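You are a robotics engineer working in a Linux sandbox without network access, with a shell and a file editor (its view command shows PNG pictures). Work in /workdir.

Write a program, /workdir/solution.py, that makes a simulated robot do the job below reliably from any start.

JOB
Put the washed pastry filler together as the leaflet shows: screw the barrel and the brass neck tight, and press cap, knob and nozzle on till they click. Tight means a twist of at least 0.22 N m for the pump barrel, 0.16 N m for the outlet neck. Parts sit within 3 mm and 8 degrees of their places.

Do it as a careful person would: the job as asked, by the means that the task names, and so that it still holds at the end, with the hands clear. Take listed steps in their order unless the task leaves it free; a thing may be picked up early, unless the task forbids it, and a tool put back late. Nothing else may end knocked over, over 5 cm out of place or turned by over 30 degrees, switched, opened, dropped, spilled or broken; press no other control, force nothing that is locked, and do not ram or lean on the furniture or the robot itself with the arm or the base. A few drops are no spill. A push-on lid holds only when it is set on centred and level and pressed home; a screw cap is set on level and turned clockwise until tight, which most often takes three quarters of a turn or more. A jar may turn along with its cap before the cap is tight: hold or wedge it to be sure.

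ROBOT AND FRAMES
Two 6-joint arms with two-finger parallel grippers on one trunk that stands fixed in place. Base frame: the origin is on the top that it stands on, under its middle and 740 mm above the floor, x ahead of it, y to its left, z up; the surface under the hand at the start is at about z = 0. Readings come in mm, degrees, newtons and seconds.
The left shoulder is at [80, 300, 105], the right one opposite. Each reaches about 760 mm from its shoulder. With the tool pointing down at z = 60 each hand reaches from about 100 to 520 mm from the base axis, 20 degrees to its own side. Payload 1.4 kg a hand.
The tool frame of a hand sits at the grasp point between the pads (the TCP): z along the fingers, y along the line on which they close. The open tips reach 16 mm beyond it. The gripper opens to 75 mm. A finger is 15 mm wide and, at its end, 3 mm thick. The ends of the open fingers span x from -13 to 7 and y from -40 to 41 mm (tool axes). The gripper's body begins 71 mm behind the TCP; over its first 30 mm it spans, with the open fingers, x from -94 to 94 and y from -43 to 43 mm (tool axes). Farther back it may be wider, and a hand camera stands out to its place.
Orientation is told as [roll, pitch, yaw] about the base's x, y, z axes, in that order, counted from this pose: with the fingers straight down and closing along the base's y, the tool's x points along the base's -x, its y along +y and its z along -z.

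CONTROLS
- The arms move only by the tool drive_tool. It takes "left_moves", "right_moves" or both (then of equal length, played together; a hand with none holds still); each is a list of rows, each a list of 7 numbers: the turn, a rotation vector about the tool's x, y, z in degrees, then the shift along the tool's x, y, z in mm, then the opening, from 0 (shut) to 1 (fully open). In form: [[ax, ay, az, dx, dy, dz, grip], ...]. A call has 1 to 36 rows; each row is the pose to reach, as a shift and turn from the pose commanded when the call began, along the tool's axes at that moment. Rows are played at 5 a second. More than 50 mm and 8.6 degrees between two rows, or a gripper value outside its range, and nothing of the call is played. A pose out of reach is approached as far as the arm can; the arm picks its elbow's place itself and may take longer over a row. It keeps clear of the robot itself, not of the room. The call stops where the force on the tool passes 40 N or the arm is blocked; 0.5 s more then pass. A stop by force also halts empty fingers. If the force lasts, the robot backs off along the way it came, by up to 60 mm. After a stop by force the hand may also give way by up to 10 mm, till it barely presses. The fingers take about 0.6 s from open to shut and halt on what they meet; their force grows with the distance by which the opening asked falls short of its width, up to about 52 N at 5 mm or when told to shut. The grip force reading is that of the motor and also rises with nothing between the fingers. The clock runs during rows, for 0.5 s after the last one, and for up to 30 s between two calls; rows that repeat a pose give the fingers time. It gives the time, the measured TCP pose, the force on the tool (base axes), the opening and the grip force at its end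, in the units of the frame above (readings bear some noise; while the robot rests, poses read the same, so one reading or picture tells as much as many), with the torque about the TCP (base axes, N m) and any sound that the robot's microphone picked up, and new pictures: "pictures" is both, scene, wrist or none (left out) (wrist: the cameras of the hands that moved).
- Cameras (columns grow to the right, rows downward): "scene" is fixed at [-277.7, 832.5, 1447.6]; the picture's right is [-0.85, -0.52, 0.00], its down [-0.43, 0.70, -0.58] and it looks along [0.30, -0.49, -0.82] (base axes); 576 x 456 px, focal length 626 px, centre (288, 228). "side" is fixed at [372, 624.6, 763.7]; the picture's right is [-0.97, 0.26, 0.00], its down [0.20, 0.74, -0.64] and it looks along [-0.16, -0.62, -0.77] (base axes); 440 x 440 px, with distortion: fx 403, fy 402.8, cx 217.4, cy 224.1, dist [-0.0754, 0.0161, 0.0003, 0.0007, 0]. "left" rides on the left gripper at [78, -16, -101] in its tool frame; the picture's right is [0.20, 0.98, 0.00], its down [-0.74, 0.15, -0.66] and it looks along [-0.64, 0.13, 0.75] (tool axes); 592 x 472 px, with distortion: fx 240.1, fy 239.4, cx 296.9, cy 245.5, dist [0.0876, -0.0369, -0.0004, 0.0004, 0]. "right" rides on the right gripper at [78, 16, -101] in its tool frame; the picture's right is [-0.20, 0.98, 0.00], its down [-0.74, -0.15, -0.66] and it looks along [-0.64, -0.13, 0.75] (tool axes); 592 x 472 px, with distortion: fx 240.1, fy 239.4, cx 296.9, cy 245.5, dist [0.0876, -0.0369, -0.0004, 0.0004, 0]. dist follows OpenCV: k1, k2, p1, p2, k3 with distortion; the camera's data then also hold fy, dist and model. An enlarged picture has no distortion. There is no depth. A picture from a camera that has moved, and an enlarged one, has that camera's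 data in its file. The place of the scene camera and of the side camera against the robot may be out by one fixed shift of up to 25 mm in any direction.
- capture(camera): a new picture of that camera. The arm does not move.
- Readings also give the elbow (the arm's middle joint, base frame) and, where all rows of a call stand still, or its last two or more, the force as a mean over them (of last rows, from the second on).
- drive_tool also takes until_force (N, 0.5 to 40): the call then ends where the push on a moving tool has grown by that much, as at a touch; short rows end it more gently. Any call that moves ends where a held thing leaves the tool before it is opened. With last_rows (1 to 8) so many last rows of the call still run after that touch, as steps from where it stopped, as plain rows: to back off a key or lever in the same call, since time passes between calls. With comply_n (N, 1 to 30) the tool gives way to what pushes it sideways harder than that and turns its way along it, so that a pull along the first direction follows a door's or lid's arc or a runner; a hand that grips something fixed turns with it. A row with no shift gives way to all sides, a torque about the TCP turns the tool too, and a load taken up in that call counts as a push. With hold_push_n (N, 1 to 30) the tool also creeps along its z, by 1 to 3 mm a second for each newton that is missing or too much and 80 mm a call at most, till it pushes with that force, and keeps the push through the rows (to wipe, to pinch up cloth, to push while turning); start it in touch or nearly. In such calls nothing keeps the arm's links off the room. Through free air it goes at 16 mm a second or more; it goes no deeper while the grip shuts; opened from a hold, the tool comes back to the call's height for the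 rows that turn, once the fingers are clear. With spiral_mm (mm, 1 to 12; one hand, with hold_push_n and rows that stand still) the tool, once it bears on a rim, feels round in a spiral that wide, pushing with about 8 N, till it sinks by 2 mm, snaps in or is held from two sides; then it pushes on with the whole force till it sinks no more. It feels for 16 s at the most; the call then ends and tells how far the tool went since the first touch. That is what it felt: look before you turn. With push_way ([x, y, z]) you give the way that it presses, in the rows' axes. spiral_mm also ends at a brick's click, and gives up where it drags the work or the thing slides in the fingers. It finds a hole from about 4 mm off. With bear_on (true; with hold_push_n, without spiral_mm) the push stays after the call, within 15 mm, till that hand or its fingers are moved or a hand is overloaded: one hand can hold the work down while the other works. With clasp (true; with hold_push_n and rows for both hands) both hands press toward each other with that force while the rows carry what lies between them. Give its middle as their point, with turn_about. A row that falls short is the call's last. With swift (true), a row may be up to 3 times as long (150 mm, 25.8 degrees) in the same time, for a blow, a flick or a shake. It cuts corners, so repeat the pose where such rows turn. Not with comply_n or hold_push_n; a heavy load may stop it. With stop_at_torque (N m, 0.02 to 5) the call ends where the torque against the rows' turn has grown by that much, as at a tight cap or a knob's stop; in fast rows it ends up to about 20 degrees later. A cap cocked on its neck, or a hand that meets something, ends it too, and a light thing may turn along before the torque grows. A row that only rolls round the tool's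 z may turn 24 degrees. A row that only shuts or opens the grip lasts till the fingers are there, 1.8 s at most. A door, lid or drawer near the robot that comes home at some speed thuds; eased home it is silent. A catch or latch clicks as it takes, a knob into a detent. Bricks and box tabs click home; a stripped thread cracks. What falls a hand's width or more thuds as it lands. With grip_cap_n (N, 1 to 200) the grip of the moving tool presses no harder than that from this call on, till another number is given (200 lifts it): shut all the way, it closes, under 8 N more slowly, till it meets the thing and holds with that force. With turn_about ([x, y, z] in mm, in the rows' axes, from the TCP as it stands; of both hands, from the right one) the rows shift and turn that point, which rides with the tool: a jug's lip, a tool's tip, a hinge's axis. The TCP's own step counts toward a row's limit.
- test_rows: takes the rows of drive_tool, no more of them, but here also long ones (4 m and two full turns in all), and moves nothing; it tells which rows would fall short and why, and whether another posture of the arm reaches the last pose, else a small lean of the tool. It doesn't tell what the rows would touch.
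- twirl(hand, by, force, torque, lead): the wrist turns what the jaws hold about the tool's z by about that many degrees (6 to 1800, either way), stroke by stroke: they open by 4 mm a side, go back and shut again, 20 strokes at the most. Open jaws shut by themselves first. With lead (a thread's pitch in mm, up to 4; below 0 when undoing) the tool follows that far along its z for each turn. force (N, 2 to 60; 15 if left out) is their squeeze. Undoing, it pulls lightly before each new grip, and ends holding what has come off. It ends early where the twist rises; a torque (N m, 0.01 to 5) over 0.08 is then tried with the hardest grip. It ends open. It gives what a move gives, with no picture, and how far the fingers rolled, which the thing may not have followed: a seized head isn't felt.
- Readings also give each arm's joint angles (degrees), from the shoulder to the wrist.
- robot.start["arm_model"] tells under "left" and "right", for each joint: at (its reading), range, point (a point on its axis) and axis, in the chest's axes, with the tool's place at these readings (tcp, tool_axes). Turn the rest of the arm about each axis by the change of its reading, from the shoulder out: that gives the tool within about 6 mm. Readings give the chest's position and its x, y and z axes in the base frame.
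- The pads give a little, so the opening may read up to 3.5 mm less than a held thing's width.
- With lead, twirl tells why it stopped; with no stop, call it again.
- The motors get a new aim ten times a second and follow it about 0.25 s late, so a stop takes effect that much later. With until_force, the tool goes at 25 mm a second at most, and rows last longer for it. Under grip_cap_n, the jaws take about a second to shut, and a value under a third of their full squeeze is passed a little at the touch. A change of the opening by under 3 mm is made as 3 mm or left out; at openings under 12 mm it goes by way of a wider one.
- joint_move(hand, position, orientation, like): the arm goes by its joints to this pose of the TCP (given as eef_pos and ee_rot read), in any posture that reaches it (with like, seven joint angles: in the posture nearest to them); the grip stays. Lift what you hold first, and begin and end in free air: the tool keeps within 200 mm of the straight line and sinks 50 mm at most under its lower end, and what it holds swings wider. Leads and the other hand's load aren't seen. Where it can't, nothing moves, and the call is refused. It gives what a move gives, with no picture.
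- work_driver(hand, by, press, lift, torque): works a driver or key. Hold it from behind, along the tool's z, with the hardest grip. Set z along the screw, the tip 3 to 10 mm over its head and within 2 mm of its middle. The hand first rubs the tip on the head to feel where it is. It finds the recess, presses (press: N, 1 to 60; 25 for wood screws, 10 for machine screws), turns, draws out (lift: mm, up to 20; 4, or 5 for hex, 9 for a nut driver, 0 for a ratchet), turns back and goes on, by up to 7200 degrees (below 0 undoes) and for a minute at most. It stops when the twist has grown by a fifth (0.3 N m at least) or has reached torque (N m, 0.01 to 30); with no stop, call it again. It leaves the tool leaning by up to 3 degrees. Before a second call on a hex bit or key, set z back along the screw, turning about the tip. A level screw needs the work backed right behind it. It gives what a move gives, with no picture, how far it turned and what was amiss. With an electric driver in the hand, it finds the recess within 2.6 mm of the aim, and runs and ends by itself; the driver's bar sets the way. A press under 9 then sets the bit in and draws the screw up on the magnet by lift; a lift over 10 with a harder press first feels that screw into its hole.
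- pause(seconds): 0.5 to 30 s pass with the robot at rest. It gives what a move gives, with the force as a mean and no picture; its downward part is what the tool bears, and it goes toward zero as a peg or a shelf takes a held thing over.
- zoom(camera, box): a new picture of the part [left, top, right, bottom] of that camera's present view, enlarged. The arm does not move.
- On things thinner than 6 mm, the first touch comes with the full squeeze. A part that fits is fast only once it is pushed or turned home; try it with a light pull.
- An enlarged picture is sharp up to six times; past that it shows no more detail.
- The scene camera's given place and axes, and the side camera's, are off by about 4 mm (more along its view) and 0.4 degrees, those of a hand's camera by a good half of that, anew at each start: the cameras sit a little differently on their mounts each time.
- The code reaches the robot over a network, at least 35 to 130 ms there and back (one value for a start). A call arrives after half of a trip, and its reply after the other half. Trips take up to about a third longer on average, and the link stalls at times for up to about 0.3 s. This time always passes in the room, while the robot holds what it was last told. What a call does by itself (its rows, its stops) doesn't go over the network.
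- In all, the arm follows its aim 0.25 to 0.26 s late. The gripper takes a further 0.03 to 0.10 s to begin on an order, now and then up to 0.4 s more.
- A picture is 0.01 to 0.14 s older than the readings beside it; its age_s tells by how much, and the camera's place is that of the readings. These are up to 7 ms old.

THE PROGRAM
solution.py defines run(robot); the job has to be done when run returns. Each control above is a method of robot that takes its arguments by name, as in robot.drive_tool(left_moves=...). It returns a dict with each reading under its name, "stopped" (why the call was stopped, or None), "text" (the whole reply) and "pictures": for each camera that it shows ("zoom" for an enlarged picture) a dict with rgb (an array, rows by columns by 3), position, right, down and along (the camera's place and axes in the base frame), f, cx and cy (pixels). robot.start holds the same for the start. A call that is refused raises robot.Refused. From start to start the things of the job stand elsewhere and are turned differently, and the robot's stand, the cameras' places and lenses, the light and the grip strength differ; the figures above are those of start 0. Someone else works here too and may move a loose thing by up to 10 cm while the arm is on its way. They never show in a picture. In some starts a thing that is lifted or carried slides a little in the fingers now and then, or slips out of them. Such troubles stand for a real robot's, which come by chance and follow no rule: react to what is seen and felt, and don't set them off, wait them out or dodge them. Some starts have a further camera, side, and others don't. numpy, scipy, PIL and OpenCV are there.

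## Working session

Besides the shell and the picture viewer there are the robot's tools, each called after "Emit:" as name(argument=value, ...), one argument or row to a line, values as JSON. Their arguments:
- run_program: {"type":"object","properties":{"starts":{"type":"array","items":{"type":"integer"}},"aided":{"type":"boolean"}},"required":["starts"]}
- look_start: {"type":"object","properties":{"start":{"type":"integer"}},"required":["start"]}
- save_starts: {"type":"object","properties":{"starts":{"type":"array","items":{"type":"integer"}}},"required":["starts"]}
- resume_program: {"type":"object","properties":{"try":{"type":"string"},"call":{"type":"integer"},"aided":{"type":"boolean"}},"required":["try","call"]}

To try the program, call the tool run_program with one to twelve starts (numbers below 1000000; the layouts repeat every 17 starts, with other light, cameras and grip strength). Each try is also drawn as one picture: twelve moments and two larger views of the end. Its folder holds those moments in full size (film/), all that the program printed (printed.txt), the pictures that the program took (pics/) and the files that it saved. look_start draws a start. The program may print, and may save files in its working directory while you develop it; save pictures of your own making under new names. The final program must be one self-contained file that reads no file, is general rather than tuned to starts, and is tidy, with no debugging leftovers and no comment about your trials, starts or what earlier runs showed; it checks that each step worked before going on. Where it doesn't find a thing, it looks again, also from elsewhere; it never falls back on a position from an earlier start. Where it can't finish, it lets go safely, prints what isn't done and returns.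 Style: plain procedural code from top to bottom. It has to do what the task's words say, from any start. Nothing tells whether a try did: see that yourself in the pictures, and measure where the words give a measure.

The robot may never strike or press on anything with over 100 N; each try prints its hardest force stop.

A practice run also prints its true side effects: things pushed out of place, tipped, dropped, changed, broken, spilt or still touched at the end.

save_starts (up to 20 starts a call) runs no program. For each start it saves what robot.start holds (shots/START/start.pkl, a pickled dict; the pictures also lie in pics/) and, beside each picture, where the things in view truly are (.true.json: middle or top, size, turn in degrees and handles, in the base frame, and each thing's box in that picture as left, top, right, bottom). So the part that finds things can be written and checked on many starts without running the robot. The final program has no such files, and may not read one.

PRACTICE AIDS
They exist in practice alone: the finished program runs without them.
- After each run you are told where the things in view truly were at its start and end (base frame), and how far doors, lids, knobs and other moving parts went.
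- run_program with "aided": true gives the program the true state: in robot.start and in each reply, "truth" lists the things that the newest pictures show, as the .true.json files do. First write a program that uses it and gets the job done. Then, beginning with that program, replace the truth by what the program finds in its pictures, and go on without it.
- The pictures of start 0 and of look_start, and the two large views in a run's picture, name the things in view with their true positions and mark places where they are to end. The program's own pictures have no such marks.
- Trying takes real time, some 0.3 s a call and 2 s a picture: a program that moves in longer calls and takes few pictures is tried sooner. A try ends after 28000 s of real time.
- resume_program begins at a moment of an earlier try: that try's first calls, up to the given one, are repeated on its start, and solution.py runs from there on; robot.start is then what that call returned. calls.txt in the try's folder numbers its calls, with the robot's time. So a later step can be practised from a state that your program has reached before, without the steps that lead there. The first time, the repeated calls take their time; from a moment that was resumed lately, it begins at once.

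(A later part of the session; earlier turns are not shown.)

```bash
cd /workdir; grep "" runs/024_start17/log.txt | awk '/CP .* collar/{f=1} /gap/{f=0} f' | cut -c1-150 | head -44; echo; grep "" runs/024_start25/log.txt | awk '/CP .* collar/{f=1} /gap/{f=0} f' | cut -c1-150 | head -40
```

```text
[688|2674] == CP 688 collar 
[692|2683] inspect collar 0 0.51 [-0.3 -1.   0.8] tilt 1/0
[692|2683] plan collar right lean 10 G [0.9 0.0 18.0] first 14.43 last 6.34 onward 6.34 0
[695|2692]   see collar (0.80 1 0.72 [1.2 0.2 0.1 0.2 -0.6 0.0]) 1 [-0.4 -0.   1. ] tilt 0/0
[696|2693]    reach [0.68 0.85 -0.16]
[697|2696]    reach [-0.5 -0.2 1.5]
[698|2697]   see collar (0.80 1 0.40 [-0.16 -0.44 -0.02 -0.01 0.00 -0.01]) 0 [-0.3 -0.   1. ] tilt 0/0
[699|2700]    reach [-2.3 2.3 9.2]
[700|2702]    reach [-2.4 2.3 9.1]
[701|2703]    reach [-2.4 2.3 9.1]
[702|2704]    reach [-2.5 2.3 9.1]
[703|2707] == CP 703 collar 
[707|2716] inspect collar 0 0.76 [-0.   0.6  0. ] tilt 0/0
[707|2716] plan collar right lean 0 G [-1.0 0.0 18.0] first 14.59 last 11.75 onward 11.75 0
[709|2722] == CP 709 collar 
[713|2730] inspect collar 0 0.76 [ 0.   0.6 -0. ] tilt 0/0
[713|2730] plan collar right lean 20 G [2.8 0.0 17.7] first 21.26 last 6.69 onward 6.69 0
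[716|2738]   see collar (0.78 1 12.12 [0.8 -4.7 1.2 -0.7 0.0 -0.1]) 1 [ 0.4 -3.4  0.4] tilt 1/0
[717|2740]    reach [0.41 0.22 -0.27]
[718|2742]    reach [-1.2 -0.6 -0.4]
[719|2743]   see collar (0.79 1 4.66 [0.1 -1.0 0.2 -0.2 -0.1 -0.0]) 1 [ 0.5 -3.8  0.3] tilt 1/0
[720|2746]    reach [0.18 -0.09 0.10]
[720|2746]   close collar [-0.10 -0.14 -0.14 -0.27 0.10 -0.28]
[732|2778] == CP 732 collar held 267
[734|2783]   see collar (0.72 1 0.08 [-0.01 0.03 -0.02 0.08 -0.15 -0.00]) 4 [-0.1  0.4  1. ] tilt 0/0
[734|2784]   depth 7.21 [4.4 2.2 1.0] [0.00 0.01 -0.05 0.11 -0.10 -0.08]
[735|2791]   down 74.23 [-3.6 -2.0 -1.0]
[739|2799]   see collar (0.85 0.94 0.11 [0.08 -0.05 -0.01 -0.04 -0.11 0.00]) 4 [ 0.7 -0.4  0.2] tilt 0/0
[739|2799]   true 72.53 [345 -68  79] yaw 132 tilt 0 (72.00 85.00)
[739|2799] DONE collar
[739|2799] == CP 739 hopper 
[744|2816] inspect hopper 0 0.72 [ 0.  -0.4 -0.1] tilt 0/0
[744|2816] plan hopper left lean -30 G [-2.4 36.2 79.1] first 8.09 last 4.70 onward 4.70 0
[747|2826]   see hopper (0.59 1 0.24 [-0.94 0.53 -0.31 -0.05 0.17 0.02]) 0 [-0.3 -0.7  0.1] tilt 0/0
[748|2827]    reach [0.66 -0.15 0.67]
[749|2830]    reach [0.3 0.4 1.2]
[750|2831]   see hopper (0.57 1 0.38 [0.24 -0.37 -0.10 -0.01 -0.02 -0.02]) 0 [-0.1 -0.6 -0. ] tilt 0/0
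[751|2834]    reach [0.52 0.40 0.27]
[751|2834]   close hopper [-0.48 0.53 -0.03 -0.08 -0.21 0.02]

[679|2409] == CP 679 collar 
[683|2420] inspect collar 0 0.82 [0.1 0.8 0.7] tilt 19/20
[683|2420] plan collar right lean 10 G [0.2 0.0 14.1] first 10.69 last 5.64 onward 5.64 0
[685|2425] == CP 685 collar 
[689|2433] inspect collar 0 0.79 [0.3 0.9 0.3] tilt 19/20
[689|2433] plan collar right lean 20 G [1.5 0.0 13.9] first 10.29 last 6.35 onward 6.35 0
[691|2439] == CP 691 collar 
[695|2447] inspect collar 0 0.80 [ 0.3 -0.   0.3] tilt 19/20
[695|2448] plan collar right lean 0 G [-1.0 0.0 14.0] first 11.02 last 6.32 onward 6.32 0
[698|2456]   see collar (0.86 1 0.51 [-1.1 0.2 0.2 0.1 0.0 0.0]) 0 [-0.1  0.4  0.7] tilt 19/20
[699|2457]    reach [0.77 -0.75 -0.11]
[700|2459]    reach [0.8 0.0 1.3]
[701|2460]   see collar (0.83 1 0.06 [-0.14 0.05 0.08 0.00 0.04 0.01]) 0 [-0.1  0.4  0.7] tilt 19/20
[702|2462]    reach [-1.1 1.3 -0.1]
[703|2464]    reach [-0.23 0.79 -0.86]
[704|2465]    reach [1.2 1.6 -1.0]
[705|2466]    reach [0.37 -0.25 -0.65]
[705|2466]   close collar [-0.19 0.45 0.62 -0.27 0.08 -0.40]
[716|2492] == CP 716 collar held 51
[718|2496]   see collar (0.83 1 0.01 [0.01 -0.03 -0.03 -0.04 0.01 -0.00]) 5 [0.3 0.1 1.3] tilt 0/0
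[718|2496]   depth 5.97 [3.9 3.9 1.3] [0.13 0.01 -0.15 0.16 -0.12 0.07]
[719|2502]   down 75.33 [1.0 1.1 2.3]
[723|2508]   see collar (0.86 0.94 0.11 [0.00 0.08 -0.00 -0.03 0.06 -0.00]) 4 [-0.4 -0.7  0.7] tilt 0/0
[723|2508]   true 73.02 [346 -69  79] yaw -140 tilt 0 (72.00 85.00)
[723|2508] DONE collar
[723|2508] == CP 723 hopper 
[728|2527] inspect hopper 0 0.70 [-0.   0.1 -0.4] tilt 0/0
[728|2527] plan hopper left lean -30 G [-2.4 36.2 79.1] first 8.11 last 4.71 onward 4.71 0
[731|2533]   see hopper (0.70 1 0.64 [-0.2 -1.1 -0.7 0.1 0.1 -0.1]) 0 [ 0.6  0.3 -0.2] tilt 0/0
[732|2534]    reach [1.3 -0.2 0.4]
[733|2536]    reach [-2.7 -0.9 0.0]
[734|2537]    reach [-0.1 -0.7 -1.3]
[735|2539]   see hopper (0.57 1 0.57 [-0.15 0.62 -0.12 -0.00 0.11 0.03]) 1 [ 0.1  0.1 -0. ] tilt 0/0
[736|2541]    reach [-1.9 -1.4 -0.5]
[737|2542]    reach [-1.3 -0.1 -2.8]
[738|2543]    reach [1.8 0.1 -0.2]
[739|2545]    reach [1.6 0.6 -0.1]
[739|2545]   close hopper [-1.4 0.4 0.9 0.0 -0.2 0.1]
```

```bash
cd /workdir; grep "" runs/024_start31/log.txt | awk '/CP .* hopper/{f=1} /DONE hopper/{f=0} f' | grep -v reach | cut -c1-150 | head -70
```

```text
[816|2870] == CP 816 hopper 
[821|2888] inspect hopper 0 0.74 [ 0.8  0.3 -0.5] tilt 0/0
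[821|2888] plan hopper left lean -30 G [-2.4 36.2 79.1] first 8.37 last 5.24 onward 5.24 0
[824|2896]   see hopper (0.85 1 0.16 [-0.18 0.11 -0.43 -0.08 -0.05 -0.00]) 5 [ 0.5  0.3 -0.5] tilt 0/0
[830|2904] == CP 830 hopper 
[834|2917] inspect hopper 0 0.74 [ 0.7  0.2 -0.5] tilt 0/0
[834|2917] plan hopper left lean -20 G [-3.3 36.2 83.2] first 10.10 last 4.17 onward 4.17 0
[837|2926]   see hopper (0.84 1 0.24 [-0.18 0.17 -0.52 -0.09 -0.07 0.00]) 2 [ 0.4  0.2 -0.6] tilt 0/0
[842|2934]   see hopper (0.84 1 0.52 [-0.04 -0.25 0.06 -0.03 0.11 0.01]) 3 [ 0.5  0.2 -0.7] tilt 0/0
[847|2942] == CP 847 hopper 
[851|2956] inspect hopper 0 0.74 [ 0.7  0.1 -0.5] tilt 0/0
[851|2956] plan hopper left lean -37 G [-2.6 36.2 78.8] first 9.00 last 6.04 onward 6.04 0
[853|2961] == CP 853 hopper 
[857|2973] inspect hopper 0 0.74 [ 0.8  0.2 -0.6] tilt 0/0
[857|2973] plan hopper left lean -10 G [-2.9 36.2 87.7] first 12.10 last 5.39 onward 5.39 0
[860|2979]   see hopper (0.80 1 0.29 [-0.31 0.30 -0.46 -0.06 -0.06 0.00]) 2 [ 0.3  0.2 -0.6] tilt 0/0
[863|2984]   see hopper (0.82 1 0.18 [-0.04 -0.11 0.02 0.04 0.03 0.00]) 2 [ 0.3  0.1 -0.6] tilt 0/0
[867|2989]   close hopper [-1.3 1.0 -0.8 -0.1 0.1 0.3]
[868|2992]   gap 2.20 3.30
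[870|2996]   see hopper (0.80 1 3.71 [0.7 -1.3 -0.0 -0.7 1.5 1.2]) 2 [-0.7 -0.  -0.5] tilt 1/1
[874|3012]   see hopper (0.76 1 29.16 [-1.7 -2.5 1.7 -1.9 1.1 -0.1]) 2 [-1.5  0.6  1.3] tilt 3/3
[874|3012]   over seat [-3.1 -4.0 6.2 -2.6 1.1 0.2]
[878|3027]   see hopper (0.14 1 1.51 [1.3 -0.6 0.2 -0.6 -1.2 -0.1]) 0 [ -2.5   2.5 -11.2] tilt 0/6
[878|3027]   see hopper (0.79 1 3.56 [-4.0 -6.6 3.9 -5.1 2.4 -0.1]) 0 [-2.6 -1.1 -7.6] tilt 5/6
[878|3027]   over seat [-3.9 -6.2 5.5 -4.9 2.4 -0.1]
[882|3044] == CP 882 hopper held 36
[884|3050]   see hopper (0.32 1 7.89 [0.2 0.9 -0.6 1.1 -0.4 -0.1]) 1 [-1.5 -2.1  2.5] tilt 1/3
[884|3050]   depth -2.34 [-1.2 2.1 27.8] [0.26 -0.93 -0.55 0.17 0.07 0.31]
[886|3056]   see hopper (0.77 1 13.72 [2.1 1.4 -0.2 1.0 -1.0 0.1]) 2 [-0.7 -0.   1.1] tilt 2/3
[886|3056]   depth -0.96 [-2.3 5.8 34.8] [0.35 -0.92 -0.64 0.16 -0.07 0.35]
[888|3078]   see hopper (0.79 1 5.78 [0.7 1.2 -0.3 0.8 -0.4 0.0]) 1 [-1.2 -0.1  1.6] tilt 3/3
[888|3078]   depth -1.48 [-0.2 1.2 29.8] [0.24 -0.83 -0.53 0.12 0.11 0.14]
[893|3094]   see hopper (0.76 1 15.02 [1.3 1.8 -0.8 1.3 -0.7 0.1]) 2 [-1.2 -0.5  1.6] tilt 2/2
[893|3094]   over seat [3.2 2.8 -2.5 1.3 -0.6 0.5]
[897|3109] == CP 897 hopper held 36
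[899|3116]   see hopper (0.78 1 2.30 [0.35 0.77 -0.12 0.53 -0.21 0.03]) 1 [-0.9  0.5  2. ] tilt 1/1
[899|3116]   depth -1.80 [1.2 2.9 24.7] [0.38 -0.31 -0.38 -0.06 0.02 0.29]
[901|3122]   see hopper (0.79 1 0.37 [-0.33 -0.11 0.30 -0.09 0.19 -0.00]) 3 [-3.4  0.6  2.4] tilt 1/1
[901|3122]   depth -2.26 [0.3 5.9 29.0] [0.3 -1.2 -0.3 0.3 -0.2 0.0]
[903|3141]   see hopper (0.79 1 0.14 [0.01 0.23 -0.06 0.15 0.02 0.01]) 2 [-3.3 -0.1  2. ] tilt 1/1
[903|3141]   depth -1.85 [0.8 3.7 24.4] [0.30 -0.57 -0.02 0.17 -0.17 0.09]
[908|3156]   see hopper (0.75 1 31.59 [1.5 2.7 -1.5 1.9 -0.9 0.1]) 1 [-1.2 -0.3  2.3] tilt 1/2
[908|3156]   over seat [0.72 -0.92 -0.92 0.77 -0.51 0.10]
[912|3165]   see hopper (0.77 1 5.30 [0.6 1.2 -0.3 0.8 -0.3 0.0]) 2 [-1.1  0.4  1.6] tilt 1/1
[912|3165]   over seat [-0.19 0.13 -0.63 0.40 -0.15 -0.12]
[916|3176] == CP 916 hopper held 36
[918|3184]   see hopper (0.79 1 1.03 [0.17 0.55 -0.05 0.35 -0.12 0.01]) 2 [-0.9  0.3  2.1] tilt 0/1
[918|3184]   depth 7.10 [4.6 -4.3 0.4] [0.12 0.19 -0.23 0.14 0.07 -0.03]
[919|3188]   down 40.50 [4.9 -4.8 4.9]
[924|3202]   see hopper (0.79 1 1.01 [-0.27 -0.17 0.03 -0.03 0.02 0.01]) 2 [-0.2 -0.8 -0.2] tilt 0/0
[924|3203]   true 38.58 [319 -44  83] yaw -170 tilt 0 (39.00 127.00)
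```

```bash
cd /workdir; awk -F'[][|]' '$2>=821 && $2<=882' runs/024_start31/log.txt | grep reach | cut -c1-50 | tr '\n' ' '; echo; sed -n '/^82[3-9] /p;/^83[6-9] /p;/^84[0-6] /p;/^85[2-3] /p;/^87[0-9] /p;/^88[0-3] /p' runs/024_start31/q.txt | cut -d' ' -f1,3-12;  echo; sed -n '/^69[4-9] /p;/^70[0-9] /p' runs/024_start17/q.txt | cut -d' ' -f1,13-22; echo;  sed -n '/^68[4-5] /p;/^69[0-1] /p' runs/024_start25/q.txt | cut -d' ' -f1,13-22
```

```text
[825|2898]    reach [0.17 0.25 -0.44] [826|2900]    reach [0.6 -1.7 5.2] [827|2901]    reach [0.6 -1.9 5.0] [828|2902]    reach [0.6 -1.9 4.9] [829|2902]    reach [0.6 -1.9 4.9] [838|2928]    reach [1.1 -0.3 1.6] [839|2930]    reach [-0.1 1.6 0.7] [840|2932]    reach [0.5 1.6 0.2] [841|2933]    reach [0.4 1.3 0.3] [843|2937]    reach [-1.7 0.9 9.6] [844|2938]    reach [-1.7 0.9 9.5] [845|2939]    reach [-1.7 0.9 9.5] [846|2940]    reach [-1.7 0.9 9.5] [861|2981]    reach [0.9 -1.4 0.2] [862|2983]    reach [1.3 -0.0 0.7] [864|2986]    reach [-1.0 1.0 0.4] [865|2987]    reach [-0.6 1.1 0.1] [866|2988]    reach [-0.47 0.75 -0.59] [867|2989]    reach [1.5 0.5 1.0] [872|3007]    reach [-2.4 -0.7 2.3] [873|3010]    reach [-1.1 0.4 1.0] [875|3018]    reach [-3.2 1.4 5.8] [876|3022]    reach [-2.4 2.0 2.5] [877|3026]    reach [0.1 0.3 1.7] [879|3033]    reach [3.8 4.6 0.2] [880|3037]    reach [3.2 5.3 -0.5] [881|3041]    reach [-0.2 -0.2 -2.9] [882|3044]    reach [-0.3 -0.5 -1.8] 
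823 21.5 -46.4 0.0 131.1 63.3 88.9 2.8 -0.4 -1.4 2.1
825 22.0 -46.5 0.0 131.4 63.2 89.4 3.9 1.8 2.2 2.6
826 22.6 -48.0 0.0 136.4 59.4 89.8 5.8 0.6 -0.2 4.2
827 22.7 -48.1 0.0 136.4 59.4 89.8 5.8 1.2 -1.4 6.6
828 22.7 -48.1 0.0 136.4 59.4 89.8 5.9 2.5 -1.7 7.9
829 22.7 -48.1 0.0 136.4 59.4 89.8 5.9 1.5 -1.5 7.4
836 21.3 -35.1 0.0 124.5 69.2 87.8 -0.6 -0.4 0.4 -1.9
838 21.1 -35.8 0.0 124.5 69.1 87.7 -0.5 0.7 -0.9 2.8
839 20.7 -37.4 0.0 131.1 64.3 87.7 -0.5 0.3 -0.9 1.9
840 20.5 -37.2 0.0 131.1 64.2 87.6 -0.6 -1.1 -0.1 0.2
841 20.4 -37.3 0.0 131.1 64.1 87.1 -1.1 0.1 -1.3 0.6
843 21.1 -37.9 0.0 133.7 62.5 87.1 -1.0 3.6 0.8 8.8
844 21.1 -37.9 0.0 133.7 62.5 87.1 -1.0 3.7 -0.5 9.0
845 21.1 -37.9 0.0 133.7 62.5 87.1 -1.0 3.9 -1.2 10.4
846 21.1 -37.9 0.0 133.7 62.5 87.1 -1.0 3.3 0.1 10.0
852 29.0 -44.7 0.0 125.5 78.6 81.2 -28.2 0.8 0.6 1.2
853 21.4 -50.3 0.0 131.9 65.6 82.8 -12.6 -0.3 -1.2 2.0
871 49.4 34.5 0.0 50.3 82.2 92.3 16.4 -2.6 4.1 -2.2
872 48.3 34.1 0.0 51.8 81.3 91.4 16.4 -4.9 4.4 4.9
873 47.9 34.0 0.0 52.1 81.1 91.0 16.3 1.0 -1.3 17.0
875 48.7 33.4 0.0 54.6 79.7 92.1 16.6 0.7 2.0 27.1
876 49.1 33.7 0.0 55.0 79.4 93.7 16.6 -1.0 3.9 30.1
877 49.1 34.4 0.0 54.0 79.6 94.1 16.6 -1.7 4.6 32.8
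879 51.3 37.0 0.0 51.1 82.3 101.4 17.0 -1.7 5.9 29.3
880 51.3 36.7 0.0 51.7 81.9 101.5 17.5 0.4 2.7 29.3
881 51.4 36.8 0.0 51.9 81.4 99.6 18.6 -3.8 2.8 4.4
882 51.3 36.9 0.0 51.4 81.9 99.4 18.7 -1.2 2.4 23.7
883 51.4 35.4 0.0 55.3 79.2 99.5 18.6 -1.2 2.1 27.8

694 14.7 -12.0 0.0 132.2 70.4 90.6 8.7 -3.1 -0.8 -1.2
696 14.2 -12.1 0.0 132.1 70.8 90.3 8.3 1.0 1.4 -1.4
697 13.6 -10.7 0.0 136.6 64.7 90.1 8.3 -0.1 0.2 2.1
699 13.5 -9.3 0.0 138.7 61.6 89.4 9.4 1.9 1.5 3.7
700 13.5 -9.3 0.0 138.7 61.6 89.4 9.4 2.5 2.5 3.5
701 13.5 -9.3 0.0 138.7 61.6 89.4 9.4 1.0 1.2 3.9
702 13.5 -9.3 0.0 138.7 61.6 89.4 9.4 1.9 1.0 3.6
703 13.8 -13.0 0.0 132.0 70.5 90.4 8.2 1.1 0.0 -1.8
704 17.2 -18.4 0.0 123.1 75.0 93.4 6.0 -0.1 -1.1 -1.9
706 45.7 -11.8 0.0 126.3 83.0 117.6 81.2 1.7 0.8 0.6
708 45.7 -11.8 0.0 126.4 83.0 117.8 81.6 1.5 1.3 0.5
709 21.5 -22.3 0.0 135.6 69.3 95.0 10.7 0.8 1.1 1.4

684 -12.0 -38.5 0.0 138.3 61.9 100.8 22.8 2.1 0.3 1.9
685 -12.6 -37.2 0.0 138.1 61.9 99.4 13.3 -2.2 0.6 -2.8
690 -30.6 -54.9 0.0 143.1 61.2 87.8 22.6 0.6 -0.5 1.2
691 -27.6 -50.0 0.0 142.1 61.1 88.5 12.4 -0.6 -0.8 -2.2
```

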